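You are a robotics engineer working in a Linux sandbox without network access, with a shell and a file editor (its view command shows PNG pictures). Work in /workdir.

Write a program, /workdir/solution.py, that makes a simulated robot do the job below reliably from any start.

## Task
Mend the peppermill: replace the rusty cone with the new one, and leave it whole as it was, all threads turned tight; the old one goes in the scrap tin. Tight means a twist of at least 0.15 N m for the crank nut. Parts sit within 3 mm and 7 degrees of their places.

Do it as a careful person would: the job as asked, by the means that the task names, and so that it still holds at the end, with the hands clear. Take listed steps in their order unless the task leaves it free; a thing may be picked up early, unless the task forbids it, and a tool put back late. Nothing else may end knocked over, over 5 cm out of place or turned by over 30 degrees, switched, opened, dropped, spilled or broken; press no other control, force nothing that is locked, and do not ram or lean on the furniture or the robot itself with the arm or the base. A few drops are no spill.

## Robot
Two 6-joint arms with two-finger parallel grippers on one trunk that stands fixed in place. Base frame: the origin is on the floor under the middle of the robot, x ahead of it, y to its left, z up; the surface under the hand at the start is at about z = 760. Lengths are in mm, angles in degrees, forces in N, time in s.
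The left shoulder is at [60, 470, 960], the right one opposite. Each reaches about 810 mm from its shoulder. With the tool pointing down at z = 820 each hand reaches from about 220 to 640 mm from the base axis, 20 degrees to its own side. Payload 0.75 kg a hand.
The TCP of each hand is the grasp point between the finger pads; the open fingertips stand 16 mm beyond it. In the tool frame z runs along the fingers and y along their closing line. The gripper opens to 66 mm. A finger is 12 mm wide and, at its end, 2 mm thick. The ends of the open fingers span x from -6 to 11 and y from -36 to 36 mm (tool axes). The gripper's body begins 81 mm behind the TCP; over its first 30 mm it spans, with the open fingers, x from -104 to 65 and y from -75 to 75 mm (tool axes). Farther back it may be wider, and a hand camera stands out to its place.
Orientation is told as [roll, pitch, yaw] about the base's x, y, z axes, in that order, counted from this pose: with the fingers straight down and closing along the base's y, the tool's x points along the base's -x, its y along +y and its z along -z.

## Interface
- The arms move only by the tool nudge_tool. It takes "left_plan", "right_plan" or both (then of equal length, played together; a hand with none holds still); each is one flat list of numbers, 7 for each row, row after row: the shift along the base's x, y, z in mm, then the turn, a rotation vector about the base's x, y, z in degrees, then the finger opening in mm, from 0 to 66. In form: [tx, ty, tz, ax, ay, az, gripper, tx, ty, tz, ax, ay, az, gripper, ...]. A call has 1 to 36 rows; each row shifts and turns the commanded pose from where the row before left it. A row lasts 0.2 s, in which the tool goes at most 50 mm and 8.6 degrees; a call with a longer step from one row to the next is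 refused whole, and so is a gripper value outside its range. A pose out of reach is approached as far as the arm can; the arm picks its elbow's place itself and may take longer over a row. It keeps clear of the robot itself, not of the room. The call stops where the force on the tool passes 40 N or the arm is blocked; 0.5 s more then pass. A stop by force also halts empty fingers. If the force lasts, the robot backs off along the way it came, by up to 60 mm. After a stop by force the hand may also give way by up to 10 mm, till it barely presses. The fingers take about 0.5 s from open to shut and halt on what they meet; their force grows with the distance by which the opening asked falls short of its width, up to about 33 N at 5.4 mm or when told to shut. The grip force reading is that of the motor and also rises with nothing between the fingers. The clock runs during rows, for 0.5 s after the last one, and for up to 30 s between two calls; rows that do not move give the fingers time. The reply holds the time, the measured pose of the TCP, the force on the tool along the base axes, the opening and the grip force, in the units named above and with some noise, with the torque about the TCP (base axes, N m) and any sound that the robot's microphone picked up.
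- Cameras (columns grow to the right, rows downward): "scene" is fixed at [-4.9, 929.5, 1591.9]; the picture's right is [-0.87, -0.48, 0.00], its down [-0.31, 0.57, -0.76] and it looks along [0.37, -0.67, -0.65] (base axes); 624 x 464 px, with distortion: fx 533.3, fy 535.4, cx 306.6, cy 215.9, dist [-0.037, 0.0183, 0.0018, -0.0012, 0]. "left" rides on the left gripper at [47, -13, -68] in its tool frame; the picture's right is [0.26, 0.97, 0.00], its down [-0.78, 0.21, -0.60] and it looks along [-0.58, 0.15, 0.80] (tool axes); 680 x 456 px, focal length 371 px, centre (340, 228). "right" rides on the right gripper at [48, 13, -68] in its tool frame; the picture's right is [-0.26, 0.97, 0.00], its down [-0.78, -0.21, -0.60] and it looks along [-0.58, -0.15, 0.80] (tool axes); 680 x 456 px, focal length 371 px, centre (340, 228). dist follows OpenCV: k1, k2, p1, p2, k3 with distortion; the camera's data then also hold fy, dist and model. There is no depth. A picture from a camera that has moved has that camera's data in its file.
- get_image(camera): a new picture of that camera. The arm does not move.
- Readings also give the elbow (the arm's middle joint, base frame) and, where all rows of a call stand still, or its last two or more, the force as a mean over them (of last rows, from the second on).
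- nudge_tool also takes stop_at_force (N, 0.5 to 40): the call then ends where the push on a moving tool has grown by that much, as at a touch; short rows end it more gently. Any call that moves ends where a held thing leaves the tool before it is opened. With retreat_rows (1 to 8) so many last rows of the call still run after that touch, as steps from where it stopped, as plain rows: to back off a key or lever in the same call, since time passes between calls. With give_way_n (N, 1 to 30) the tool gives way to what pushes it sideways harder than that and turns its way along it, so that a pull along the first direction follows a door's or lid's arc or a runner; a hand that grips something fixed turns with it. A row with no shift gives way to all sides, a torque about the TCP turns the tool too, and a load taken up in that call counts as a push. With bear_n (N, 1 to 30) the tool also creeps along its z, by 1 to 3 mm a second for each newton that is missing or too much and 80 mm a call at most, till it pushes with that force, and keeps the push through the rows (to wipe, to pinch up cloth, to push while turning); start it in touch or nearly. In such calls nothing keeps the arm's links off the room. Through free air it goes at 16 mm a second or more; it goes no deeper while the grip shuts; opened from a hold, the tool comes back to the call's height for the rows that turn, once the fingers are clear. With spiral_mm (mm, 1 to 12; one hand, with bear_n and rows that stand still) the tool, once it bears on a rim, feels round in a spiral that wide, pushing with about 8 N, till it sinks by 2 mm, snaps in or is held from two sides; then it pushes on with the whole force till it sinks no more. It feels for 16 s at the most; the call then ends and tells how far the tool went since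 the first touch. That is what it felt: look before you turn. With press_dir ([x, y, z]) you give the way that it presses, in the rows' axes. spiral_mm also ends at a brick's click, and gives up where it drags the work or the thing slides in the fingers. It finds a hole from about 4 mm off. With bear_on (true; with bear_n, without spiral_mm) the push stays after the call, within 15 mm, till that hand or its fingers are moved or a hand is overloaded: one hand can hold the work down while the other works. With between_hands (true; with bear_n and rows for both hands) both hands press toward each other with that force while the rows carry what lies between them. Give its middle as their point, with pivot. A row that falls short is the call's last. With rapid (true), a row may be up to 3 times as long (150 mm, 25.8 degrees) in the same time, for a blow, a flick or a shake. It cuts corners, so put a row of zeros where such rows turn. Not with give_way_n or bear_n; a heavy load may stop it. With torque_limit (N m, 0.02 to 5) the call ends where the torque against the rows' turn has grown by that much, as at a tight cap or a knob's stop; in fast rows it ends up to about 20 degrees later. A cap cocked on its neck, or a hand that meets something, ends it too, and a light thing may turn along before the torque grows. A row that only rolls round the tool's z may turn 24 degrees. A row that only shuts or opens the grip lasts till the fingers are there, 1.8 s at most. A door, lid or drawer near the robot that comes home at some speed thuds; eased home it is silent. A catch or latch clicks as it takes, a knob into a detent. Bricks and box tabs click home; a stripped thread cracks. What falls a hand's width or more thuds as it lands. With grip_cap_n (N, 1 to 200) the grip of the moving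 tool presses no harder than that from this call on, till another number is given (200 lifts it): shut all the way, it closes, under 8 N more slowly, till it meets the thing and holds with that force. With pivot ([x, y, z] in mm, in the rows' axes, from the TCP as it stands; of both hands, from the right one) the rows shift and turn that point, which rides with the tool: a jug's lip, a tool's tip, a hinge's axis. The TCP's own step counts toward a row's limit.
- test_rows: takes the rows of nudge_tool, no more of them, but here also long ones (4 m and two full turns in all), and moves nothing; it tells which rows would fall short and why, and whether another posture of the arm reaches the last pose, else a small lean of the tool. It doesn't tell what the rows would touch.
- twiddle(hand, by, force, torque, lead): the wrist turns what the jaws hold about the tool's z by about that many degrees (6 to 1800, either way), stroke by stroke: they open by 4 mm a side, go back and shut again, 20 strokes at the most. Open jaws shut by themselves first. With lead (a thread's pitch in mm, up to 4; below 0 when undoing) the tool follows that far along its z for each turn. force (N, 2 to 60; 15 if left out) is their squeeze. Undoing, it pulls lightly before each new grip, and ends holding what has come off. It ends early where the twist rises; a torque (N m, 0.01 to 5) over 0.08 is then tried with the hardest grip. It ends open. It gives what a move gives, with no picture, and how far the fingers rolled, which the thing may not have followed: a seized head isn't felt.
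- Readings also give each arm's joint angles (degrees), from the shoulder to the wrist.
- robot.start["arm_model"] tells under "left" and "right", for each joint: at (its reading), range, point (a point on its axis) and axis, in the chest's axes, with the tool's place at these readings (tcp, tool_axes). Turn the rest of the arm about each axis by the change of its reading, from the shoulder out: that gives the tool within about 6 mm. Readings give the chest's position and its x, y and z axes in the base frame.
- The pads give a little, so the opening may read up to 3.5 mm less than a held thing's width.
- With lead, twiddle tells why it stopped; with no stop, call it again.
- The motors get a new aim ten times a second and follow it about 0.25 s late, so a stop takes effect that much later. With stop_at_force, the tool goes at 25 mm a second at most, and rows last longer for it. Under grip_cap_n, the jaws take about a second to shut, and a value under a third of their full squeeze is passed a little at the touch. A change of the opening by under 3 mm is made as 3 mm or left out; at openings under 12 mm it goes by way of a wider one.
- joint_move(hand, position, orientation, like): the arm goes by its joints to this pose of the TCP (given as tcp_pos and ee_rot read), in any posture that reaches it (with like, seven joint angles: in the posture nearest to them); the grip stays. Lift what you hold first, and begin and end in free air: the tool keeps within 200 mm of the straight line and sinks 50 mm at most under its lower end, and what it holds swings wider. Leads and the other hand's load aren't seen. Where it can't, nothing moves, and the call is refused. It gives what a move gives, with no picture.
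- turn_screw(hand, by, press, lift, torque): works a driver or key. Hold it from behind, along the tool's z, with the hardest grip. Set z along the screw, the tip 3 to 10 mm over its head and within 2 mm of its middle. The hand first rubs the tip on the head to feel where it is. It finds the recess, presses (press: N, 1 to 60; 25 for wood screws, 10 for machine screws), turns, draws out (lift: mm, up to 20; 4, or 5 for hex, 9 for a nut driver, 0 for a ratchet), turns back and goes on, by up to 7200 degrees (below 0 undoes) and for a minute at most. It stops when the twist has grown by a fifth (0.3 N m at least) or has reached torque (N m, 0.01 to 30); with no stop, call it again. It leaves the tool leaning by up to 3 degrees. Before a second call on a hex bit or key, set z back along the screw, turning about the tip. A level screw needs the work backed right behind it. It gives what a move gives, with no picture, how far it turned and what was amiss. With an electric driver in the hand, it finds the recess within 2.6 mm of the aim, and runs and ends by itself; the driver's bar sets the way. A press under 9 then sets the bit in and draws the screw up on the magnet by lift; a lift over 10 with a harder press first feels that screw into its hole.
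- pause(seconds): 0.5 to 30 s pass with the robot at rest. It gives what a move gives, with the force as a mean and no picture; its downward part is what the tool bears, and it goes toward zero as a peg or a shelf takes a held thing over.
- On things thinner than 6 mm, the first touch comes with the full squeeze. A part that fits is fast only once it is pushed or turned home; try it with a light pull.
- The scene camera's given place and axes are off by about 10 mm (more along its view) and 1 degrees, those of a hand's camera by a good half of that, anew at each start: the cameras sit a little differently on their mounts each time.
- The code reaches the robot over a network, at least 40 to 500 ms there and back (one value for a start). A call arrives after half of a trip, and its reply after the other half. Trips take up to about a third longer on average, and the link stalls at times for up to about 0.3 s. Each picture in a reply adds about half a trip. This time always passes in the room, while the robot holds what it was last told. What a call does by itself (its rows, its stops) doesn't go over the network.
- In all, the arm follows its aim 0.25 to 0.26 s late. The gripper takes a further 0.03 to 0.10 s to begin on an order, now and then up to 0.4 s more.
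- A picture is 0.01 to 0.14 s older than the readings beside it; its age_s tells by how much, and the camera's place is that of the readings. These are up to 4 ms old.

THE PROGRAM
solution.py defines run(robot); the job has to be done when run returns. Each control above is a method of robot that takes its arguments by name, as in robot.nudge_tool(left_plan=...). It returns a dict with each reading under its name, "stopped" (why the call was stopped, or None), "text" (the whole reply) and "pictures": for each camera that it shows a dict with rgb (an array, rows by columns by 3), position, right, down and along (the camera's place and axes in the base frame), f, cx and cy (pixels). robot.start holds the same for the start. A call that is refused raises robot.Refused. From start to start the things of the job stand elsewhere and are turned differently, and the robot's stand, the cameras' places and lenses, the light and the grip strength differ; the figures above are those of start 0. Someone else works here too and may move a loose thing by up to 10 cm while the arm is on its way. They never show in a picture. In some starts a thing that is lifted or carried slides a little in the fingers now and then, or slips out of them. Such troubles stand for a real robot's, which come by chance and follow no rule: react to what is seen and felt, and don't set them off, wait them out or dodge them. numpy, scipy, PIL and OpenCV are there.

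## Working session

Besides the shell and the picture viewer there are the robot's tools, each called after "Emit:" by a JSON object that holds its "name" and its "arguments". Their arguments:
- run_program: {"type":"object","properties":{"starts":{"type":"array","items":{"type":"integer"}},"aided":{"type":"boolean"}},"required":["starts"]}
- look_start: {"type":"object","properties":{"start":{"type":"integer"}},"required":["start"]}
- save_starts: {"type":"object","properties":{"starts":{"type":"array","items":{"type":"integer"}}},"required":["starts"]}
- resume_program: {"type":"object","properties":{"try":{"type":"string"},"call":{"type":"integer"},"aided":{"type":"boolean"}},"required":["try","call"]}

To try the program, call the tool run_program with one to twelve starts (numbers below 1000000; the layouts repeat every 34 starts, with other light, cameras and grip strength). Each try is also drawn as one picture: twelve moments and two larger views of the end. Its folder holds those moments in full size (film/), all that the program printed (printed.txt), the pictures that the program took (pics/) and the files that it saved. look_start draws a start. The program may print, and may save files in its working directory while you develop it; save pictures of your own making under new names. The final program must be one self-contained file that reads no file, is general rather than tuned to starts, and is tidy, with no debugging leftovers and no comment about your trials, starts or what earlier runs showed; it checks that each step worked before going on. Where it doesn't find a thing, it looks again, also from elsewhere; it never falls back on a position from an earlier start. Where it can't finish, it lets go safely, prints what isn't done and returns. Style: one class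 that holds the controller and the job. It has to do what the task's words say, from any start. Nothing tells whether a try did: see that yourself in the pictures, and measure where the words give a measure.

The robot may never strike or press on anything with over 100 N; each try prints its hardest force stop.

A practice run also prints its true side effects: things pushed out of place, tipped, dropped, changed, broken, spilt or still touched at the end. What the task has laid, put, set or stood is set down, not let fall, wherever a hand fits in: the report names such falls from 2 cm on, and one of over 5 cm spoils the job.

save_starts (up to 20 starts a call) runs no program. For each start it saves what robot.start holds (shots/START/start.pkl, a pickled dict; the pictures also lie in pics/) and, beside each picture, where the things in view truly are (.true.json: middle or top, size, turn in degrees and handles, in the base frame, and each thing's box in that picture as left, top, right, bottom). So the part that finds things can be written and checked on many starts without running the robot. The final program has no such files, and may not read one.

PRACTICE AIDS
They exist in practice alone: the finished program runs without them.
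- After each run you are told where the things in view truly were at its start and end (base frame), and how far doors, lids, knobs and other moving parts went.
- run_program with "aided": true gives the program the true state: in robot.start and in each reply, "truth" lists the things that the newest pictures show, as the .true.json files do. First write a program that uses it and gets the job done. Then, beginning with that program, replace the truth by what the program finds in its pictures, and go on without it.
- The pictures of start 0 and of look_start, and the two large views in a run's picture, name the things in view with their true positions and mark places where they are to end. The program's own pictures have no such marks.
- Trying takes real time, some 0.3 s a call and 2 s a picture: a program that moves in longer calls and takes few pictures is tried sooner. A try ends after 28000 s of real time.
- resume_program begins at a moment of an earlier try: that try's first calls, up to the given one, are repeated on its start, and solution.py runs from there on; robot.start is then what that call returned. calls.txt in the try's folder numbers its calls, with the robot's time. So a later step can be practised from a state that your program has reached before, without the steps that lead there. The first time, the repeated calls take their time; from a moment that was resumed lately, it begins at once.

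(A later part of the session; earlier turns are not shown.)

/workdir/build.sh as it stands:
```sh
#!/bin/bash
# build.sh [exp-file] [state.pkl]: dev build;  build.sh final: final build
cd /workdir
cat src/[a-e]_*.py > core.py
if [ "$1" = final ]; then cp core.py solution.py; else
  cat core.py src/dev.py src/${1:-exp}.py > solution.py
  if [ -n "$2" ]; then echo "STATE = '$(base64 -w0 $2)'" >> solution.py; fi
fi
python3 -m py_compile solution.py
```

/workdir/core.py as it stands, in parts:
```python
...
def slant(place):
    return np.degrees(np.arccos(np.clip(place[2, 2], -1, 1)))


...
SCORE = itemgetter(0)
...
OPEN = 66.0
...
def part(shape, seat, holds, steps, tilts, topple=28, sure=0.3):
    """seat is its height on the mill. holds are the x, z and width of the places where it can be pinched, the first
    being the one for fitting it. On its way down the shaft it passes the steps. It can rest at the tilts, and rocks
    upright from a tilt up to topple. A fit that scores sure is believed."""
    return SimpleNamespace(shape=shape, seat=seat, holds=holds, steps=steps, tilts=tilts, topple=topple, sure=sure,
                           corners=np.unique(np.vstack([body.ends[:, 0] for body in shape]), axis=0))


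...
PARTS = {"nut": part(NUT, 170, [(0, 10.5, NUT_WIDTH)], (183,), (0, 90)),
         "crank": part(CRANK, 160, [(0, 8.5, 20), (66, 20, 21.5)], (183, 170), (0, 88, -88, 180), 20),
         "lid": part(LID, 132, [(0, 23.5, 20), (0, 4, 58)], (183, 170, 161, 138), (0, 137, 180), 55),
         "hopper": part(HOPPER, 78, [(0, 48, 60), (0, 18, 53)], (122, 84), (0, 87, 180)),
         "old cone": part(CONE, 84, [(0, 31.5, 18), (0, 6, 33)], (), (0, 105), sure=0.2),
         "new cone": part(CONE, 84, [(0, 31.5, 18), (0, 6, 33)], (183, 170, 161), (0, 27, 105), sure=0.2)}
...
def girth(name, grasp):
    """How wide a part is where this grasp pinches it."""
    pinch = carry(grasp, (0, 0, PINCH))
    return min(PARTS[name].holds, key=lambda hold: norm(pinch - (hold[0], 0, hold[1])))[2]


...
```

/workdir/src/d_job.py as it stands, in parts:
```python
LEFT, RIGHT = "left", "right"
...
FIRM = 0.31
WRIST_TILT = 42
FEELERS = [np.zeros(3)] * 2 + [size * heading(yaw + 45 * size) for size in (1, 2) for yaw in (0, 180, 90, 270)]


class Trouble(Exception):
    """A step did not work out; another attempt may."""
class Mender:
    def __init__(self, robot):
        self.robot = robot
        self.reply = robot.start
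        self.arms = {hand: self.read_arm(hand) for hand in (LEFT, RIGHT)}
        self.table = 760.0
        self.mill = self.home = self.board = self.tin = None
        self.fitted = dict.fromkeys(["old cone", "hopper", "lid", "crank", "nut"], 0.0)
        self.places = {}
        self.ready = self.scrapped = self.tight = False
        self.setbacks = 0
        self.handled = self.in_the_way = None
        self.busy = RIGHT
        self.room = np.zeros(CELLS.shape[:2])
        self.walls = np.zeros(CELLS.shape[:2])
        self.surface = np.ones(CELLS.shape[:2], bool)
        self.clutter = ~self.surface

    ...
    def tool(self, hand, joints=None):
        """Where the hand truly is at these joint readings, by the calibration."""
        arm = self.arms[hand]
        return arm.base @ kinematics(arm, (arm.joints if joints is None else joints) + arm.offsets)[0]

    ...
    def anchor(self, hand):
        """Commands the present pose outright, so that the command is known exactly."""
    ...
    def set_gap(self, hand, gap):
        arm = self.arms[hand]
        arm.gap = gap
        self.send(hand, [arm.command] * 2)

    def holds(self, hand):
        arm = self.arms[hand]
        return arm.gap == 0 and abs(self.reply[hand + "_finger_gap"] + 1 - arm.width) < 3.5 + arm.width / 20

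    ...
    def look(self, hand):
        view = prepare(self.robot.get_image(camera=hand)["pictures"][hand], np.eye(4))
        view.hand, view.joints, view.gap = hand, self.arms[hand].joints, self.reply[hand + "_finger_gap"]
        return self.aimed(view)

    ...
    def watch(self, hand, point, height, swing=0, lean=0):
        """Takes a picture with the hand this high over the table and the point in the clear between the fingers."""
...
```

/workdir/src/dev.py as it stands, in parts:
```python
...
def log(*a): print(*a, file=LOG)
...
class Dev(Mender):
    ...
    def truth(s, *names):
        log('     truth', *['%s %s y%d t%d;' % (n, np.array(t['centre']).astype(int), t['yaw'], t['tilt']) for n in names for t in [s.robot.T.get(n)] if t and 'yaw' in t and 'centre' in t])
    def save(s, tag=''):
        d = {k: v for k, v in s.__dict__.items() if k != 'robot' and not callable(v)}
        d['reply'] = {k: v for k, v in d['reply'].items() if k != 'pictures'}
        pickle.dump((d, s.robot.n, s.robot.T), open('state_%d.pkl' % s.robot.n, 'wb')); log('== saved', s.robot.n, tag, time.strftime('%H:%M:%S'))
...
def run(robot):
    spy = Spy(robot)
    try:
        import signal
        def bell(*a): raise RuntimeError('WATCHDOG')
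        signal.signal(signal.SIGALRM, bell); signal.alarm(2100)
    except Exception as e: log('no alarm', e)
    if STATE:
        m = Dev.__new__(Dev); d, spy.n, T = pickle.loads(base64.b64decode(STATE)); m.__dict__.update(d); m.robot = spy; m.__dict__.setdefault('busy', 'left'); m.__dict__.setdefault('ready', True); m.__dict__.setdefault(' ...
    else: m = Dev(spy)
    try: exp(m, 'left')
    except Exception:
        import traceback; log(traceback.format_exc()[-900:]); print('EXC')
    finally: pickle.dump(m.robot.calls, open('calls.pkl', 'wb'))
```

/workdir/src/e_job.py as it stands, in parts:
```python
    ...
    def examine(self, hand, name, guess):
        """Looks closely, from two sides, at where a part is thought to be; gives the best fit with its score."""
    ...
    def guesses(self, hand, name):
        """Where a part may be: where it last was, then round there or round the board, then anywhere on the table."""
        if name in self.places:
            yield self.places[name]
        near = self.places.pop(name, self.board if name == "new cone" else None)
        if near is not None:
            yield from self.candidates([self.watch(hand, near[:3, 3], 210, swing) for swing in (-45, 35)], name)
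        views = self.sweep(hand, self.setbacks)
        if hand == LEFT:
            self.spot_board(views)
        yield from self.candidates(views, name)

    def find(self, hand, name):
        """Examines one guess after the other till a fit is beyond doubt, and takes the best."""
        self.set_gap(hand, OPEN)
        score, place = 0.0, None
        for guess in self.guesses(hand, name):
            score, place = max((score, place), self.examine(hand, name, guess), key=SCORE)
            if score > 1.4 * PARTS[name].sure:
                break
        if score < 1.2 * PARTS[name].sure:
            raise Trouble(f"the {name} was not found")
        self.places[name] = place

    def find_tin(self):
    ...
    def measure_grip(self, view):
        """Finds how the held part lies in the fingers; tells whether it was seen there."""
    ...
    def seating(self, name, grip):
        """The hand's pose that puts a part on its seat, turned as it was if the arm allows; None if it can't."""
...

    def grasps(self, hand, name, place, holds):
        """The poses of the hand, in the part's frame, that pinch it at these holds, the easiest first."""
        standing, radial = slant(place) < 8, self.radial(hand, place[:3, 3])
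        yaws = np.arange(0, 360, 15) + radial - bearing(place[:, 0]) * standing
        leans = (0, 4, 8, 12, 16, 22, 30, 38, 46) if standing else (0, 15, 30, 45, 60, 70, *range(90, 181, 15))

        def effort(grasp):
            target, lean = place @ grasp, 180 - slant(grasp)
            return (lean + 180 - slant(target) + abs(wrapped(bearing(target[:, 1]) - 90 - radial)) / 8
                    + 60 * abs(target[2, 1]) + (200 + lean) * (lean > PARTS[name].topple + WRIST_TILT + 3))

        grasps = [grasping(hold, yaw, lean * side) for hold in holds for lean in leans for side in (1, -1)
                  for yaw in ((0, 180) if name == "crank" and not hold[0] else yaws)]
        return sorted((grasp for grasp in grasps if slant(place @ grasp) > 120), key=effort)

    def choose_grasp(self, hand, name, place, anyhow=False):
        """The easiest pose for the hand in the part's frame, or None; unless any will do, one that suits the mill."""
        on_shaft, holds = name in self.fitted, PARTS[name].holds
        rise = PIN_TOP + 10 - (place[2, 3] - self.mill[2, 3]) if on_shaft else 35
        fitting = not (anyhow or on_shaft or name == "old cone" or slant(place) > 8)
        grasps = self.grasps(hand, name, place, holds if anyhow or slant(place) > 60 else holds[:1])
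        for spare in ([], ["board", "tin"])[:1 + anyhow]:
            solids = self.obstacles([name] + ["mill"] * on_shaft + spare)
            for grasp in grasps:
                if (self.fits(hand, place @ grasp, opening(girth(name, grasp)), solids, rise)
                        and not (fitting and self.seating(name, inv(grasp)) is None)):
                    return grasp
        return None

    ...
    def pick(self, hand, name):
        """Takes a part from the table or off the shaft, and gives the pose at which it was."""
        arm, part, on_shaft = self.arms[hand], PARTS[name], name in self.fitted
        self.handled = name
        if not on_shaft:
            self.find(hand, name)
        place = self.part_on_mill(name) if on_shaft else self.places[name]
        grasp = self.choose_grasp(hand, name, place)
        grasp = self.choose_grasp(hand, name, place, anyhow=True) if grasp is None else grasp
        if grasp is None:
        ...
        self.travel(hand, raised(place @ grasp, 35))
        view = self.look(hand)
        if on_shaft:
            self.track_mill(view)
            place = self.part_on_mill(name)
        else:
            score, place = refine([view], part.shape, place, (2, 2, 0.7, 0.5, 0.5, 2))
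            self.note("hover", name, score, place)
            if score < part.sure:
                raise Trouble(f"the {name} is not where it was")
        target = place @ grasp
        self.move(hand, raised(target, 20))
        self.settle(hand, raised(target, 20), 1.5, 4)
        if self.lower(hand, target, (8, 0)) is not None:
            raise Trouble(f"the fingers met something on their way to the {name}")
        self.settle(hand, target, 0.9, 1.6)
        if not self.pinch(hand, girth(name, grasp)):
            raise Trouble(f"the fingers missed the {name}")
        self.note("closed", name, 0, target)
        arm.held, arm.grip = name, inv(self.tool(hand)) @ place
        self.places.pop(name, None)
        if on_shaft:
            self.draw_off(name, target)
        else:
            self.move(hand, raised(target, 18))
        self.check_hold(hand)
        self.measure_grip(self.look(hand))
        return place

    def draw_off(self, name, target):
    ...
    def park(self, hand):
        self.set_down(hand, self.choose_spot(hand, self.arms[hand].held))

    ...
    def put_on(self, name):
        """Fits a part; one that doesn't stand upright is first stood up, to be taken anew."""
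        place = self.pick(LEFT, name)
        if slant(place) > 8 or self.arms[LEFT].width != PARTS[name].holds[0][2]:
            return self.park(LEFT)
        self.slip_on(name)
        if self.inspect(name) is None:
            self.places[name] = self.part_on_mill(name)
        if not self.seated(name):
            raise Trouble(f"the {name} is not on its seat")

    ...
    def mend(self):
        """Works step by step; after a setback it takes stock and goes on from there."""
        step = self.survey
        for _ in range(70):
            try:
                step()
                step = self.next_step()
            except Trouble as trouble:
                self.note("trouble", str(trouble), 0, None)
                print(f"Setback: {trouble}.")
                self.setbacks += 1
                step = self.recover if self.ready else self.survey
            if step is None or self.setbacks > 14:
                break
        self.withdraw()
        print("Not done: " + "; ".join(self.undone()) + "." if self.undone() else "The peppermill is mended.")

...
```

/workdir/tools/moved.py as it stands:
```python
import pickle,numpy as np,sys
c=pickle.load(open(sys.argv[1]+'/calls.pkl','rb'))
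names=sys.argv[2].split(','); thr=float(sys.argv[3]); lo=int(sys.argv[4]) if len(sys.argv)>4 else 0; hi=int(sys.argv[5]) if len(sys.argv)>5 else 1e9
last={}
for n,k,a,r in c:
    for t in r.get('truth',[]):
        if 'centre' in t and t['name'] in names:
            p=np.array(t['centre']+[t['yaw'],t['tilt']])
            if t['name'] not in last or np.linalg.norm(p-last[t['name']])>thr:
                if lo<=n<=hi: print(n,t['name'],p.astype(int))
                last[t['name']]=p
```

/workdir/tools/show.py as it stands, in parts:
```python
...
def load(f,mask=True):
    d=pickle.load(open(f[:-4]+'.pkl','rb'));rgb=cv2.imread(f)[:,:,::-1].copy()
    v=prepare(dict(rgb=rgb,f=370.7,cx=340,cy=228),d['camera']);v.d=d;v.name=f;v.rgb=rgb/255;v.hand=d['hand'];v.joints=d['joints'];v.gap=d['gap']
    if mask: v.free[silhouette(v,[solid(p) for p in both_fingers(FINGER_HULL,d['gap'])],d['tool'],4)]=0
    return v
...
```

View /workdir/v/a.png

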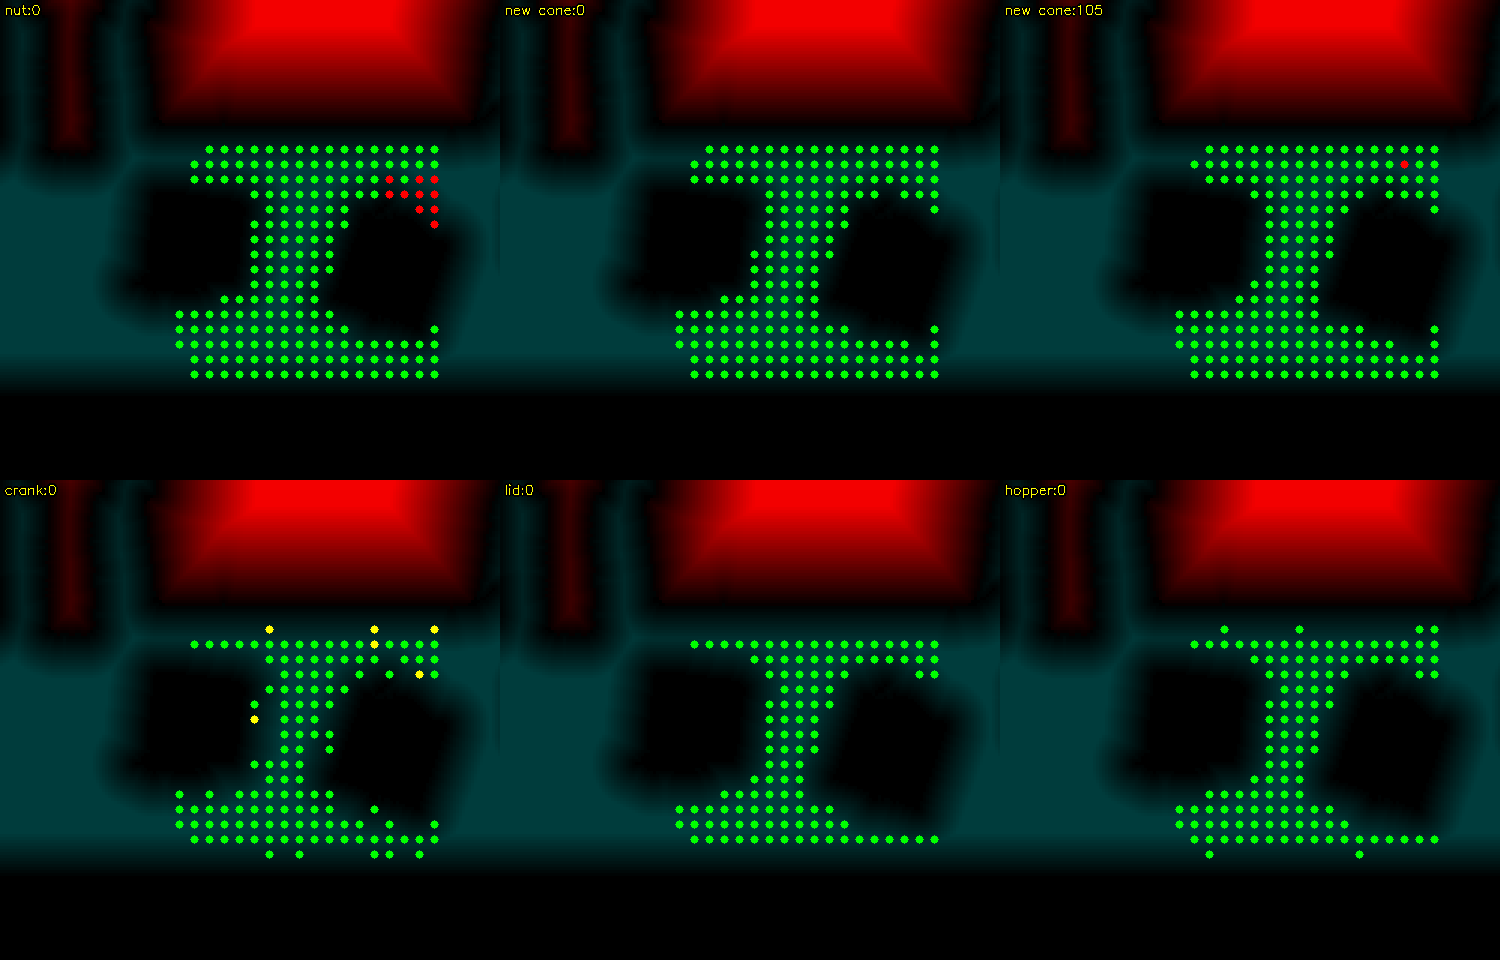

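```bash
cd /workdir && python3 - <<'E'
def rep(a,b):
    global s
    assert s.count(a)==1,(a,s.count(a)); s=s.replace(a,b)
p='src/e_job.py'; s=open(p).read()
rep('''[self.watch(hand, near[:3, 3], 210, swing) for swing in (-45, 35)], name)''','''[self.watch(hand, near[:3, 3], 235, swing) for swing in (-60, 0, 55)], name)''')
rep('''        """Examines one guess after the other till a fit is beyond doubt, and takes the best."""
        self.set_gap(hand, OPEN)
        score, place = 0.0, None
        for guess in self.guesses(hand, name):
            score, place = max((score, place), self.examine(hand, name, guess), key=SCORE)
            if score > 1.4 * PARTS[name].sure:
                break
        if score < 1.2 * PARTS[name].sure:
            raise Trouble(f"the {name} was not found")
        self.places[name] = place
''','''        """Examines guess after guess till a fit is beyond doubt, and takes the best.

        A fit counts less where the hand came for the part in vain."""
        self.set_gap(hand, OPEN)
        fits, sure = [], PARTS[name].sure
        for guess in self.guesses(hand, name):
            score, place = self.examine(hand, name, guess)
            if score > 1.2 * sure:
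                fits.append((score * 0.85 ** sum(norm(place[:3, 3] - point) < 15 for point in self.misses), place))
                if fits[-1][0] > 1.4 * sure:
                    break
        if not fits:
            raise Trouble(f"the {name} was not found")
        self.places[name] = max(fits, key=SCORE)[1]
''')
rep('''            if score < part.sure:
                raise Trouble(f"the {name} is not where it was")
''','''            if score < part.sure:
                self.misses.append(place[:3, 3])
                raise Trouble(f"the {name} is not where it was")
''')
rep('''        fitting = not (anyhow or on_shaft or name == "old cone" or slant(place) > 8)
        grasps = self.grasps(hand, name, place, holds if anyhow or slant(place) > 60 else holds[:1])
''','''        fitting = not (anyhow or on_shaft or name == "old cone" or slant(place) > 8)
        grasps = self.grasps(hand, name, place, holds if anyhow or slant(place) > 60 else holds[:1])
        grasps = [grasp for grasp in grasps if not on_shaft or slant(grasp) > 180 - SHAFT_LEAN]
''')
rep('''                        and not (fitting and self.seating(name, inv(grasp)) is None)):
''','''                        and (not fitting or self.suits_mill(name, grasp))):
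''')
rep('''    def grasps(self''','''    def suits_mill(self, name, grasp):
        """Whether a part can be put on the shaft with this grasp."""
        return (slant(grasp) > 180 - SHAFT_LEAN and girth(name, grasp) == PARTS[name].holds[0][2]
                and self.seating(name, inv(grasp)) is not None)

    def grasps(self''')
rep('''        """Fits a part; one that doesn't stand upright is first stood up, to be taken anew."""
        place = self.pick(LEFT, name)
        if slant(place) > 8 or self.arms[LEFT].width != PARTS[name].holds[0][2]:
            return self.park(LEFT)
''','''        """Fits a part; one that can't be taken in a way that suits the mill is first stood up in the open."""
        self.pick(LEFT, name)
        if not self.suits_mill(name, inv(self.arms[LEFT].grip)):
            return self.park(LEFT)
''')
rep('''        """Takes a part from the table or off the shaft, and gives the pose at which it was."""''','''        """Takes a part from the table or off the shaft."""''')
rep('''        self.measure_grip(self.look(hand))
        return place
''','''        self.measure_grip(self.look(hand))
''')
rep("self.setbacks > 14","self.setbacks > PATIENCE")
rep("for _ in range(70):","for _ in range(4 * PATIENCE):")
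open(p,'w').write(s)
p='src/d_job.py'; s=open(p).read()
rep("WRIST_TILT = 42\n","WRIST_TILT = 42\nSHAFT_LEAN = 27\nPATIENCE = 20\n")
rep("        self.places = {}\n","        self.places, self.misses = {}, []\n")
open(p,'w').write(s)
E
cat > src/exp_drop.py <<'E'
def exp(m, L):
    import zlib
    rng = np.random.default_rng(zlib.crc32(np.asarray(m.robot.start['pictures']['scene']['rgb']).tobytes()))
    follow, pick = m.follow, m.pick
    plan = SimpleNamespace(left=None, drops=0)
    def p(hand, name):
        plan.left = rng.uniform(0, 1) ** 1.3 * 70 if rng.uniform() < 0.33 and plan.drops < 5 else None
        pick(hand, name)
    def f(hand, path, touching=False):
        A = m.arms[hand]
        if A.held and plan.left is not None and A.gap == 0:
            if plan.left < len(path) + 2:
                k = min(int(plan.left), len(path) - 1); plan.left = None; plan.drops += 1
                follow(hand, path[:k + 1], True)
                log('#%d' % m.robot.n, 'INJECTED DROP', A.held, 'at', (m.tool(hand) @ A.grip)[:3, 3] - m.mill[:3, 3])
                m.set_gap(hand, min(A.width + 8, 66)); m.set_gap(hand, 0); m.anchor(hand)
                raise Trouble('injected drop')
            plan.left -= len(path) + 2
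        follow(hand, path, touching)
    m.follow, m.pick = f, p
    m.mend(); m.truth(*m.robot.T); m.save('end')
E
sed -i 's/signal.alarm(2100)/signal.alarm(2400)/' src/dev.py; ./build.sh exp_drop; grep -c "no alarm" runs/035_start17/log.txt; timeout 300 python3 tools/t6.py runs/032_start10/state_910.pkl 1 3
```

```text
0
new cone 0 ok(0) ok(0) ok(0)
new cone 27 0,ok(0) 0,ok(0) 0,ok(0)
new cone 105 104,0,ok(0) 0,ok(0) 104,0,ok(0)
nut 0 ok(0) ok(0) ok(0)
nut 90 89,0,ok(0) 89,0,ok(0) 0,ok(0)
crank 0 ok(0) ok(0) ok(0)
crank 88 0,ok(0) 0,ok(0) 0,ok(0)
crank -88 aX(0) 0,ok(0) 87,0,ok(0)
crank 180 149,87,0,ok(5) 87,0,ok(0) 87,0,ok(0)
lid 0 ok(0) ok(0) ok(0)
lid 137 136,0,ok(0) 136,0,ok(0) 136,0,ok(0)
lid 180 136,0,ok(0) 136,0,ok(0) 136,0,ok(0)
hopper 0 ok(0) ok(0) ok(0)
hopper 87 0,ok(0) 0,ok(0) 0,ok(0)
hopper 180 86,0,ok(0) 86,0,ok(0) 86,0,ok(0)
```

Emit:
{"name": "run_program", "arguments": {"starts": [24,26,27,28,29,30], "aided": true}}

```text
start 24: the program ran to its end; ended at 1321 s after 774 calls; force stops 0; side effects: none; picture: runs/037_start24/film.png
truly, at the start (base frame, mm): peppermill middle [402.0, 136.0, 851.0], turned -75.0 degrees; new cone middle [430.0, 375.0, 784.0], turned 124.0 degrees; brass hopper middle [408.0, 138.0, 868.0], turned -75.0 degrees; hopper lid middle [408.0, 138.0, 906.0], turned -75.0 degrees; mill crank middle [416.0, 105.0, 938.0], turned -75.0 degrees; crank nut middle [408.0, 138.0, 940.0], turned -75.0 degrees; scrap top [426.0, -102.0, 764.0], turned -119.0 degrees; scrap tin middle [426.0, -102.0, 772.0], turned -119.0 degrees; spares board middle [418.0, 443.0, 771.0], turned -101.0 degrees; peppermill leaflet middle [706.0, 158.0, 893.0], turned -91.0 degrees
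truly, at the end (base frame, mm): peppermill middle [402.0, 137.0, 851.0], turned -78.0 degrees; brass hopper middle [408.0, 138.0, 868.0], turned -78.0 degrees; hopper lid middle [408.0, 138.0, 906.0], turned -78.0 degrees; mill crank middle [413.0, 105.0, 938.0], turned -81.0 degrees; crank nut middle [408.0, 138.0, 940.0], turned 133.0 degrees; rusty cone middle [427.0, -100.0, 783.0], turned -110.0 degrees; scrap top [426.0, -102.0, 764.0], turned -119.0 degrees; spares board middle [418.0, 443.0, 771.0], turned -101.0 degrees; scrap tin middle [426.0, -102.0, 772.0], turned -119.0 degrees
truly, parts that move: coffee mill crank turns from 0 (shut) to 360 (open) degrees: 0 at the start, 0 to 0 on the way, 0 at the end
Setback: injected drop.
Setback: injected drop.
The peppermill is mended.

start 26: the program ran to its end; ended at 1286 s after 732 calls; force stops 0; side effects: none; picture: runs/037_start26/film.png
truly, at the start (base frame, mm): peppermill middle [421.0, 119.0, 851.0], turned -82.0 degrees; new cone middle [364.0, 385.0, 789.0], turned 139.0 degrees; brass hopper middle [427.0, 119.0, 868.0], turned -82.0 degrees; hopper lid middle [427.0, 119.0, 906.0], turned -82.0 degrees; mill crank middle [432.0, 86.0, 938.0], turned -82.0 degrees; crank nut middle [427.0, 119.0, 940.0], turned -82.0 degrees; scrap top [421.0, -131.0, 764.0], turned -67.0 degrees; spares board middle [387.0, 411.0, 771.0], turned -66.0 degrees; scrap tin middle [421.0, -131.0, 772.0], turned -67.0 degrees; peppermill leaflet middle [660.0, 141.0, 893.0], turned -90.0 degrees
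truly, at the end (base frame, mm): peppermill middle [424.0, 118.0, 851.0], turned -84.0 degrees; brass hopper middle [430.0, 118.0, 868.0], turned -81.0 degrees; hopper lid middle [430.0, 119.0, 906.0], turned -84.0 degrees; mill crank middle [431.0, 86.0, 938.0], turned -87.0 degrees; crank nut middle [430.0, 119.0, 940.0], turned 69.0 degrees; rusty cone middle [425.0, -127.0, 783.0], turned -116.0 degrees; scrap top [421.0, -131.0, 764.0], turned -67.0 degrees; spares board middle [387.0, 412.0, 771.0], turned -67.0 degrees; scrap tin middle [421.0, -131.0, 772.0], turned -67.0 degrees
truly, parts that move: nutcracker lever turns from 0 (shut) to 100 (open) degrees: 100 at the start, 100 to 100 on the way, 100 at the end; coffee mill crank turns from 0 (shut) to 360 (open) degrees: 0 at the start, 0 to 0 on the way, 0 at the end
Setback: injected drop.
Setback: injected drop.
The peppermill is mended.

start 27: the program ran to its end; ended at 2074 s after 984 calls; force stops 0; side effects: none; picture: runs/037_start27/film.png
truly, at the start (base frame, mm): peppermill middle [424.0, 138.0, 851.0], turned -58.0 degrees; new cone middle [446.0, 341.0, 784.0], turned 82.0 degrees; brass hopper middle [429.0, 141.0, 868.0], turned -58.0 degrees; hopper lid middle [429.0, 141.0, 906.0], turned -58.0 degrees; mill crank middle [447.0, 112.0, 938.0], turned -58.0 degrees; crank nut middle [429.0, 141.0, 940.0], turned -58.0 degrees; scrap top [535.0, -190.0, 764.0], turned -74.0 degrees; spares board middle [516.0, 356.0, 771.0], turned -106.0 degrees; scrap tin middle [535.0, -190.0, 772.0], turned -74.0 degrees
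truly, at the end (base frame, mm): peppermill middle [420.0, 142.0, 851.0], turned -57.0 degrees; brass hopper middle [424.0, 145.0, 868.0], turned -48.0 degrees; hopper lid middle [424.0, 146.0, 906.0], turned -57.0 degrees; mill crank middle [444.0, 116.0, 933.0], turned -57.0 degrees; crank nut middle [520.0, 119.0, 771.0], turned -40.0 degrees; rusty cone middle [541.0, -189.0, 783.0], turned -66.0 degrees; scrap top [535.0, -190.0, 764.0], turned -74.0 degrees; spares board middle [517.0, 356.0, 771.0], turned -106.0 degrees; peppermill leaflet middle [756.0, 86.0, 893.0], turned -91.0 degrees; scrap tin middle [535.0, -190.0, 772.0], turned -74.0 degrees
truly, parts that move: nutcracker lever turns from 0 (shut) to 100 (open) degrees: 100 at the start, 100 to 100 on the way, 100 at the end; coffee mill crank turns from 0 (shut) to 360 (open) degrees: 0 at the start, 0 to 0 on the way, 0 at the end
Setback: injected drop.
Setback: the new cone is not where it was.
Setback: stopped in row 6 (left hand): the held thing left the tool; the commanded pose is now the measured one.
Setback: the hand cannot get at the nut.
Setback: the hand cannot get at the nut.
Setback: the hand cannot get at the nut.
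Setback: the hand cannot get at the nut.
Setback: the hand cannot get at the nut.
Setback: the hand cannot get at the nut.
Setback: the hand cannot get at the nut.
Setback: the hand cannot get at the nut.
Setback: the hand cannot get at the nut.
Setback: the hand cannot get at the nut.
EXC

start 28: the program ran to its end; ended at 2101 s after 872 calls; force stops 0; side effects: none; picture: runs/037_start28/film.png
truly, at the start (base frame, mm): peppermill middle [333.0, 54.0, 851.0], turned -79.0 degrees; new cone middle [372.0, 345.0, 789.0], turned 80.0 degrees; brass hopper middle [339.0, 55.0, 868.0], turned -79.0 degrees; hopper lid middle [339.0, 55.0, 906.0], turned -79.0 degrees; mill crank middle [345.0, 22.0, 938.0], turned -79.0 degrees; crank nut middle [339.0, 55.0, 940.0], turned -79.0 degrees; scrap top [363.0, -154.0, 764.0], turned -97.0 degrees; scrap tin middle [363.0, -154.0, 772.0], turned -97.0 degrees; spares board middle [389.0, 318.0, 771.0], turned -66.0 degrees; peppermill leaflet middle [628.0, 202.0, 893.0], turned -79.0 degrees
truly, at the end (base frame, mm): peppermill middle [332.0, 63.0, 851.0], turned -75.0 degrees; hopper lid middle [277.0, 277.0, 774.0], turned -61.0 degrees; mill crank middle [454.0, 148.0, 777.0], turned -83.0 degrees; crank nut middle [290.0, 182.0, 770.0], turned -163.0 degrees; rusty cone middle [366.0, -153.0, 783.0], turned -112.0 degrees; scrap top [363.0, -154.0, 764.0], turned -97.0 degrees; spares board middle [389.0, 318.0, 771.0], turned -66.0 degrees; scrap tin middle [363.0, -154.0, 772.0], turned -97.0 degrees; peppermill leaflet middle [652.0, 166.0, 893.0], turned -85.0 degrees
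truly, parts that move: nutcracker lever turns from 0 (shut) to 100 (open) degrees: 100 at the start, 100 to 100 on the way, 100 at the end; coffee mill crank turns from 0 (shut) to 360 (open) degrees: 0 at the start, 0 to 0 on the way, 0 at the end
Setback: injected drop.
Setback: stopped in row 6 (left hand): the held thing left the tool; the commanded pose is now the measured one.
Setback: the new cone was not found.
Setback: the new cone was not found.
Setback: the new cone was not found.
Setback: the new cone was not found.
Setback: the new cone was not found.
Setback: the new cone was not found.
Setback: the new cone was not found.
Setback: the new cone was not found.
Setback: the new cone was not found.
Setback: the new cone was not found.
Setback: the new cone was not found.
EXC

start 29: the program ran to its end; ended at 2154 s after 876 calls; force stops 0; side effects: none; picture: runs/037_start29/film.png
truly, at the start (base frame, mm): peppermill middle [429.0, 79.0, 851.0], turned -89.0 degrees; new cone middle [371.0, 341.0, 789.0], turned 5.0 degrees; brass hopper middle [435.0, 79.0, 868.0], turned -89.0 degrees; hopper lid middle [435.0, 79.0, 906.0], turned -89.0 degrees; mill crank middle [436.0, 46.0, 938.0], turned -89.0 degrees; crank nut middle [435.0, 79.0, 940.0], turned -89.0 degrees; scrap top [390.0, -160.0, 764.0], turned -81.0 degrees; scrap tin middle [390.0, -160.0, 772.0], turned -81.0 degrees; spares board middle [417.0, 379.0, 771.0], turned -93.0 degrees; peppermill leaflet middle [654.0, 136.0, 893.0], turned -96.0 degrees
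truly, at the end (base frame, mm): peppermill middle [425.0, 83.0, 851.0], turned -85.0 degrees; new cone middle [431.0, 84.0, 863.0], turned -75.0 degrees; brass hopper middle [213.0, 151.0, 789.0], turned -174.0 degrees; hopper lid middle [514.0, 270.0, 774.0], turned -18.0 degrees; mill crank middle [287.0, 127.0, 777.0], turned -101.0 degrees; crank nut middle [538.0, 213.0, 770.0], turned 163.0 degrees; rusty cone middle [396.0, -155.0, 783.0], turned -130.0 degrees; scrap top [390.0, -160.0, 764.0], turned -81.0 degrees; spares board middle [417.0, 379.0, 771.0], turned -93.0 degrees; scrap tin middle [390.0, -160.0, 772.0], turned -81.0 degrees
truly, parts that move: coffee mill crank turns from 0 (shut) to 360 (open) degrees: 0 at the start, 0 to 0 on the way, 0 at the end
Setback: injected drop.
Setback: injected drop.
Setback: the hopper is not where it was.
Setback: the mill is not where it was.
Setback: injected drop.
Setback: the mill is not where it was.
Setback: the mill is not where it was.
Setback: injected drop.
Setback: the hopper was not found.
Setback: the hopper was not found.
Setback: the hopper was not found.
Setback: the hopper was not found.
Setback: a pose was out of reach.
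Setback: a pose was out of reach.
Setback: a pose was out of reach.
EXC

start 30: the program ran to its end; ended at 1316 s after 778 calls; force stops 0; side effects: none; picture: runs/037_start30/film.png
truly, at the start (base frame, mm): peppermill middle [430.0, 69.0, 851.0], turned -77.0 degrees; new cone middle [398.0, 378.0, 789.0], turned 80.0 degrees; brass hopper middle [436.0, 71.0, 868.0], turned -77.0 degrees; hopper lid middle [436.0, 71.0, 906.0], turned -77.0 degrees; mill crank middle [443.0, 38.0, 938.0], turned -77.0 degrees; crank nut middle [436.0, 71.0, 940.0], turned -77.0 degrees; scrap top [374.0, -161.0, 764.0], turned -80.0 degrees; scrap tin middle [374.0, -161.0, 772.0], turned -80.0 degrees; spares board middle [363.0, 353.0, 771.0], turned -74.0 degrees
truly, at the end (base frame, mm): peppermill middle [430.0, 74.0, 851.0], turned -81.0 degrees; brass hopper middle [437.0, 75.0, 868.0], turned 7.0 degrees; hopper lid middle [436.0, 76.0, 906.0], turned -83.0 degrees; mill crank middle [439.0, 42.0, 938.0], turned -86.0 degrees; crank nut middle [436.0, 75.0, 940.0], turned 51.0 degrees; rusty cone middle [378.0, -155.0, 783.0], turned -111.0 degrees; scrap top [374.0, -161.0, 764.0], turned -80.0 degrees; spares board middle [363.0, 353.0, 771.0], turned -74.0 degrees; scrap tin middle [374.0, -161.0, 772.0], turned -80.0 degrees
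truly, parts that move: coffee mill crank turns from 0 (shut) to 360 (open) degrees: 0 at the start, 0 to 0 on the way, 0 at the end
Setback: injected drop.
Setback: injected drop.
Setback: injected drop.
Setback: injected drop.
Setback: stopped in row 3 (left hand): the held thing left the tool; the commanded pose is now the measured one.
Setback: injected drop.
The peppermill is mended.
```

```bash
cd /workdir
for s in 24 26 27 28 29 30; do echo "## $s"; grep -E "INJECTED|left the tool'|thud" runs/037_start$s/log.txt | cut -c1-110; done; python3 tools/moved.py runs/037_start27 "crank nut" 15 690 | tail -8;  python3 tools/moved.py runs/037_start28 "new cone" 10 | tail -12; grep -A25 "left the tool'" runs/037_start28/log.txt | cut -c1-110
```

```text
## 24
#374 INJECTED DROP new cone at [-54.9 202.8 182. ]
  #375 nudge_tool ['heard: thud']
#397 INJECTED DROP new cone at [-60.2 205.7  17.3]
## 26
#205 INJECTED DROP nut at [ -8.5 128.  144.1]
  #206 nudge_tool ['heard: thud']
#493 INJECTED DROP nut at [-10.8 129.2  15. ]
## 27
#69 INJECTED DROP new cone at [-39.4 235.3  17.8]
  #545 nudge_tool ['heard: thud', 'stopped in row 6 (left hand): the held thing left the tool; the commanded p
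## 28
#248 INJECTED DROP lid at [-62.7 212.1   2.1]
## 29
#213 INJECTED DROP nut at [ -1.6   0.4 192.6]
#396 INJECTED DROP old cone at [-178.6  -87.8  160.6]
  #397 nudge_tool ['heard: thud']
#532 INJECTED DROP hopper at [-82.7 173.9  15.5]
#603 INJECTED DROP hopper at [-24.8  51.6 215.8]
  #604 nudge_tool ['heard: thud']
## 30
#227 INJECTED DROP nut at [ -6.6 130.5  16. ]
#279 INJECTED DROP lid at [ 78.1 188.9   4.6]
#326 INJECTED DROP old cone at [-1.1  1.5 87.2]
#445 INJECTED DROP hopper at [-170.6  -52.9   13.1]
#518 INJECTED DROP lid at [ -0.3  -0.3 163.7]
1 new cone [372 345 789  80   0]
365 new cone [374 343 789  90   0]
366 new cone [370 345 804  90   1]
368 new cone [328 407 774  20 105]
```

```bash
cd /workdir && cat > tools/slips.py <<'E'
import pickle,numpy as np,sys,glob
for d in sorted(glob.glob('runs/0[3-9][0-9]_start*')):
    try: c=pickle.load(open(d+'/calls.pkl','rb'))
    except Exception: continue
    for i,(n,k,a,r) in enumerate(c):
        if r.get('stopped') and 'left the tool' in r['stopped']:
            h='left' if 'left_plan' in a else 'right'; R=np.reshape(a[h+'_plan'],(-1,7)); row=int(r['stopped'].split('row ')[1].split()[0])
            j=i
            while not(c[j][3].get(h+'_finger_gap',0)>3 and c[j][2].get(h+'_plan',[1])[-1]>0): j-=1
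            close=c[j+1][3]
            print(d[5:],n,'row',row,'/',len(R),'t since pinch %.1f'%(r['t']-close['t']),'moved',(np.array(r[h+'_tcp_pos'])-close[h+'_tcp_pos']).round(0),'speed',np.linalg.norm(R[max(row-3,0):row,:3],axis=1).round(0),'gap',close[h+'_finger_gap'])
E
python3 tools/slips.py; sed -n '/#36[0-9]/,$p' runs/037_start28/log.txt | head -24 | cut -c1-120; sed -n '/#545/,$p' runs/037_start27/log.txt | head -14 | cut -c1-120;  sed -n '/#532 INJ/,$p' runs/037_start29/log.txt | grep -v "== saved" | head -50 | cut -c1-110
```

```text
030_start3 390 row 1 / 1 t since pinch 28.1 moved [-3.  4. -9.] speed [0.] gap 22.9
032_start10 890 row 6 / 35 t since pinch 5.0 moved [ -2.   3. 152.] speed [27. 27. 26.] gap 17.9
035_start18 367 row 4 / 18 t since pinch 4.5 moved [ -1.   0. 102.] speed [27. 27. 27.] gap 17.0
035_start18 460 row 5 / 5 t since pinch 2.5 moved [-0. -1. 16.] speed [6. 0. 0.] gap 18.6
037_start27 545 row 6 / 20 t since pinch 4.6 moved [ -9.   6. 170.] speed [27. 27. 27.] gap 21.4
037_start28 368 row 6 / 19 t since pinch 5.1 moved [ -3.   2. 155.] speed [27. 27. 26.] gap 17.0
037_start30 449 row 3 / 6 t since pinch 0.0 moved [0. 0. 0.] speed [12. 35. 35.] gap 0.0
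#360 hover new cone 0.34 [373.9 344.1 770.9] yaw 1 tilt 0
#365 closed new cone 0.00 err [-0.6 -0.5 -1.1 -0.1  0.4  0. ] F [1.9, -0.9, 2.8] gap 17.0
#367 grip new cone 0.43 [  0.8  -1.8  -0.2  -0.5  -0.2 -13.6]
  #368 nudge_tool ['stopped in row 6 (left hand): the held thing left the tool; the commanded pose is now the measured o
#369 TROUBLE stopped in row 6 (left hand): the held thing left the tool; the commanded pose is now the measured one
== saved 369  16:50:13
#375 mill  0.47 [-0.1  0.   0.5  0.1  0.1 -0.1]
== saved 375 {} 16:50:23
#380 examine new cone 0.11 [335.8 334.  781.9] yaw 121 tilt 115
#390 examine new cone 0.17 [334.  389.4 777. ] yaw -171 tilt 101
#394 examine new cone 0.00 [693.7 395.8 791. ] yaw 94 tilt 107
#398 examine new cone 0.15 [363.3 346.2 776.9] yaw 127 tilt 44
#410 examine new cone 0.16 [333.9 389.3 776.6] yaw -172 tilt 101
#414 examine new cone 0.16 [369.6 279.6 781.5] yaw -151 tilt 107
#418 examine new cone 0.14 [721.8 550.4 802.6] yaw -1 tilt 104
#418 TROUBLE the new cone was not found
== saved 418  16:52:59
#422 mill  0.47 [-0.3  0.3  0.2  0.   0.1  0. ]
#424 shaft new cone 0.05 [ 0.   0.  35.8 -0.1  0.3 -0.1]
#424 mill  0.47 [ 0.2 -0.6 -0.1 -0.1  0.1 -0.1]
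== saved 424 {} 16:53:09
#435 examine new cone 0.15 [334.5 389.5 776.7] yaw -168 tilt 100
#439 examine new cone 0.14 [756.4 442.3 796.7] yaw 79 tilt 50
#443 examine new cone 0.15 [358.3 284.2 775.6] yaw -167 tilt 106
  #545 nudge_tool ['heard: thud', 'stopped in row 6 (left hand): the held thing left the tool; the commanded pose is now
#546 TROUBLE stopped in row 6 (left hand): the held thing left the tool; the commanded pose is now the measured one
== saved 546  16:58:54
#552 mill  0.53 [ 0.6 -0.4  0.2 -0.2 -0.3 -0.1]
== saved 552 {'new cone': 0.0, 'hopper': 0.0, 'lid': 0.0, 'crank': 0.0} 16:59:05
#557 examine nut 0.04 [520.6 175.  759.8] yaw -0 tilt 3
#567 examine nut 0.41 [499.  106.3 770.6] yaw 142 tilt 93
#571 examine nut 0.24 [467.  369.9 769.5] yaw -12 tilt 95
#583 examine nut 0.37 [498.9 106.2 770.9] yaw 143 tilt 91
#587 examine nut 0.31 [468.7 364.8 788.3] yaw -106 tilt 108
#591 examine nut 0.25 [456.4 335.9 772.1] yaw 164 tilt 97
#591 TROUBLE the hand cannot get at the nut
== saved 591  17:01:04
#595 mill  0.52 [ 0.8 -0.2 -0.2 -0.1 -0.3  0. ]
#532 INJECTED DROP hopper at [-82.7 173.9  15.5]
#535 TROUBLE injected drop
#537 grip hopper 0.69 [ -2.8   1.2 -15.9  -0.7  -0.    1.1]
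#541 down hopper 0.00 err [ 1.6 -1.5  1.1 -0.4 -0.6 -0.1] F [2.7, -0.8, 2.4] gap 58.4
#548 mill  0.45 [ 0.   0.1  0.2 -0.1  0.1 -0. ]
#553 examine hopper 0.60 [359.  256.8 757.8] yaw -8 tilt 0
#556 hover hopper 0.71 [358.6 257.4 757.5] yaw -8 tilt 0
#567 closed hopper 0.00 err [-1.1 -0.  -0.7  0.   0.1  0.2] F [-2.0, 2.7, 0.1] gap 58.4
#569 grip hopper 0.60 [-1.4  0.   0.3 -0.   0.1 -0.7]
#571 grip hopper 0.56 [-0.1 -0.1 -0.  -0.1  0.  -0.7]
#571 mill  0.10 [ 38.2  -2.   -0.8  -0.   -0.1 -10.4]
#571 TROUBLE the mill is not where it was
#573 grip hopper 0.58 [-0.1  0.1  0.1  0.   0.1 -0.5]
#576 down hopper 0.00 err [ 1.7 -2.1  0.2 -0.3 -0.4  0.2] F [-0.5, 0.0, 13.8] gap 58.4
#583 mill  0.45 [-0.4 -0.3  0.3 -0.1  0.  -0. ]
#588 examine hopper 0.60 [357.9 257.5 757.9] yaw -10 tilt 0
#591 hover hopper 0.73 [357.6 257.8 757.6] yaw -10 tilt 0
#598 closed hopper 0.00 err [-0.6  0.7 -1.4  0.4  0.2 -0.2] F [-2.4, 2.1, -0.2] gap 58.4
#600 grip hopper 0.63 [ 0.1  0.1  0.2 -0.1 -0.2 -0.6]
#602 grip hopper 0.58 [-0. -0. -0. -0. -0.  0.]
#602 mill  0.12 [ 37.6   1.8   2.    0.   -0.2 -10.7]
#602 TROUBLE the mill is not where it was
#603 INJECTED DROP hopper at [-24.8  51.6 215.8]
  #604 nudge_tool ['heard: thud']
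#606 TROUBLE injected drop
#612 mill  0.44 [ 0.5 -0.3 -0.2 -0.  -0.  -0.1]
#617 examine hopper 0.22 [412.1  95.3 815.5] yaw -176 tilt 107
#627 examine hopper 0.21 [413.2 391.6 788.7] yaw -2 tilt 96
#639 examine hopper 0.32 [394.9 375.3 800.7] yaw 178 tilt 90
#643 examine hopper 0.31 [220.7 123.9 784. ] yaw -174 tilt 85
#647 examine hopper 0.09 [205.8 139.9 790.2] yaw 97 tilt 91
#647 TROUBLE the hopper was not found
#651 mill  0.44 [-0.6  0.3  0.  -0.1  0.   0.1]
#653 shaft hopper 0.06 [ 0.   0.  28.6  0.4  0.5 -0. ]
#653 mill  0.41 [ 0.7 -0.9 -0.6  0.1  0.2 -0.2]
#666 examine hopper 0.33 [220.6 123.9 784.3] yaw -174 tilt 85
#670 examine hopper 0.27 [424.3 374.  794.1] yaw -93 tilt 98
#674 examine hopper 0.21 [413.3 392.8 789.3] yaw -3 tilt 93
#674 TROUBLE the hopper was not found
#678 mill  0.44 [-1.2  0.7  0.4 -0.   0.   0.1]
#680 shaft hopper 0.07 [ 0.   0.1 40.7 -1.2 -0.5 -0. ]
#680 mill  0.43 [ 1.3 -0.5 -0.4 -0.  -0.3  0.2]
#693 examine hopper 0.25 [383.7 393.9 803.8] yaw -3 tilt 92
#697 examine hopper 0.25 [403.4 377.3 808.4] yaw 177 tilt 93
#701 examine hopper 0.36 [220.6 124.  784.3] yaw -174 tilt 85
#701 TROUBLE the hopper was not found
#705 mill  0.45 [-0.7  0.1  0.6 -0.1  0.1 -0.2]
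#707 shaft hopper 0.05 [-0.   0.1 10.8 -0.4  0.1 -0. ]
#707 mill  0.43 [ 0.9 -0.7 -0.7 -0.2  0.1  0. ]
#720 examine hopper 0.30 [394.4 375.3 808.6] yaw 177 tilt 90
```

```bash
cd /workdir; ls; cat build.sh; wc -l src/*.py; ls runs | tail -20
```

```text
__pycache__
build.sh
core.py
pics
runs
shots
solution.py
src
src_bak_032
start0
tools
v
#!/bin/bash
# build.sh [exp-file] [state.pkl]: dev build;  build.sh final: final build
cd /workdir
cat src/[a-e]_*.py > core.py
if [ "$1" = final ]; then cp core.py solution.py; else
  cat core.py src/dev.py src/${1:-exp}.py > solution.py
  if [ -n "$2" ]; then echo "STATE = '$(base64 -w0 $2)'" >> solution.py; fi
fi
python3 -m py_compile solution.py
  113 src/a_geometry.py
  267 src/b_shapes.py
  131 src/c_models.py
  492 src/d_job.py
   63 src/dev.py
  633 src/e_job.py
    2 src/exp.py
    9 src/exp2.py
   21 src/exp_drop.py
   10 src/exp_hand.py
    3 src/exp_id.py
 1744 total
034_start13
034_start15
034_start16
034_start4
034_start9
035_start17
035_start18
035_start19
035_start20
035_start21
035_start22
035_start23
035_start38
036_start0
037_start24
037_start26
037_start27
037_start28
037_start29
037_start30
```

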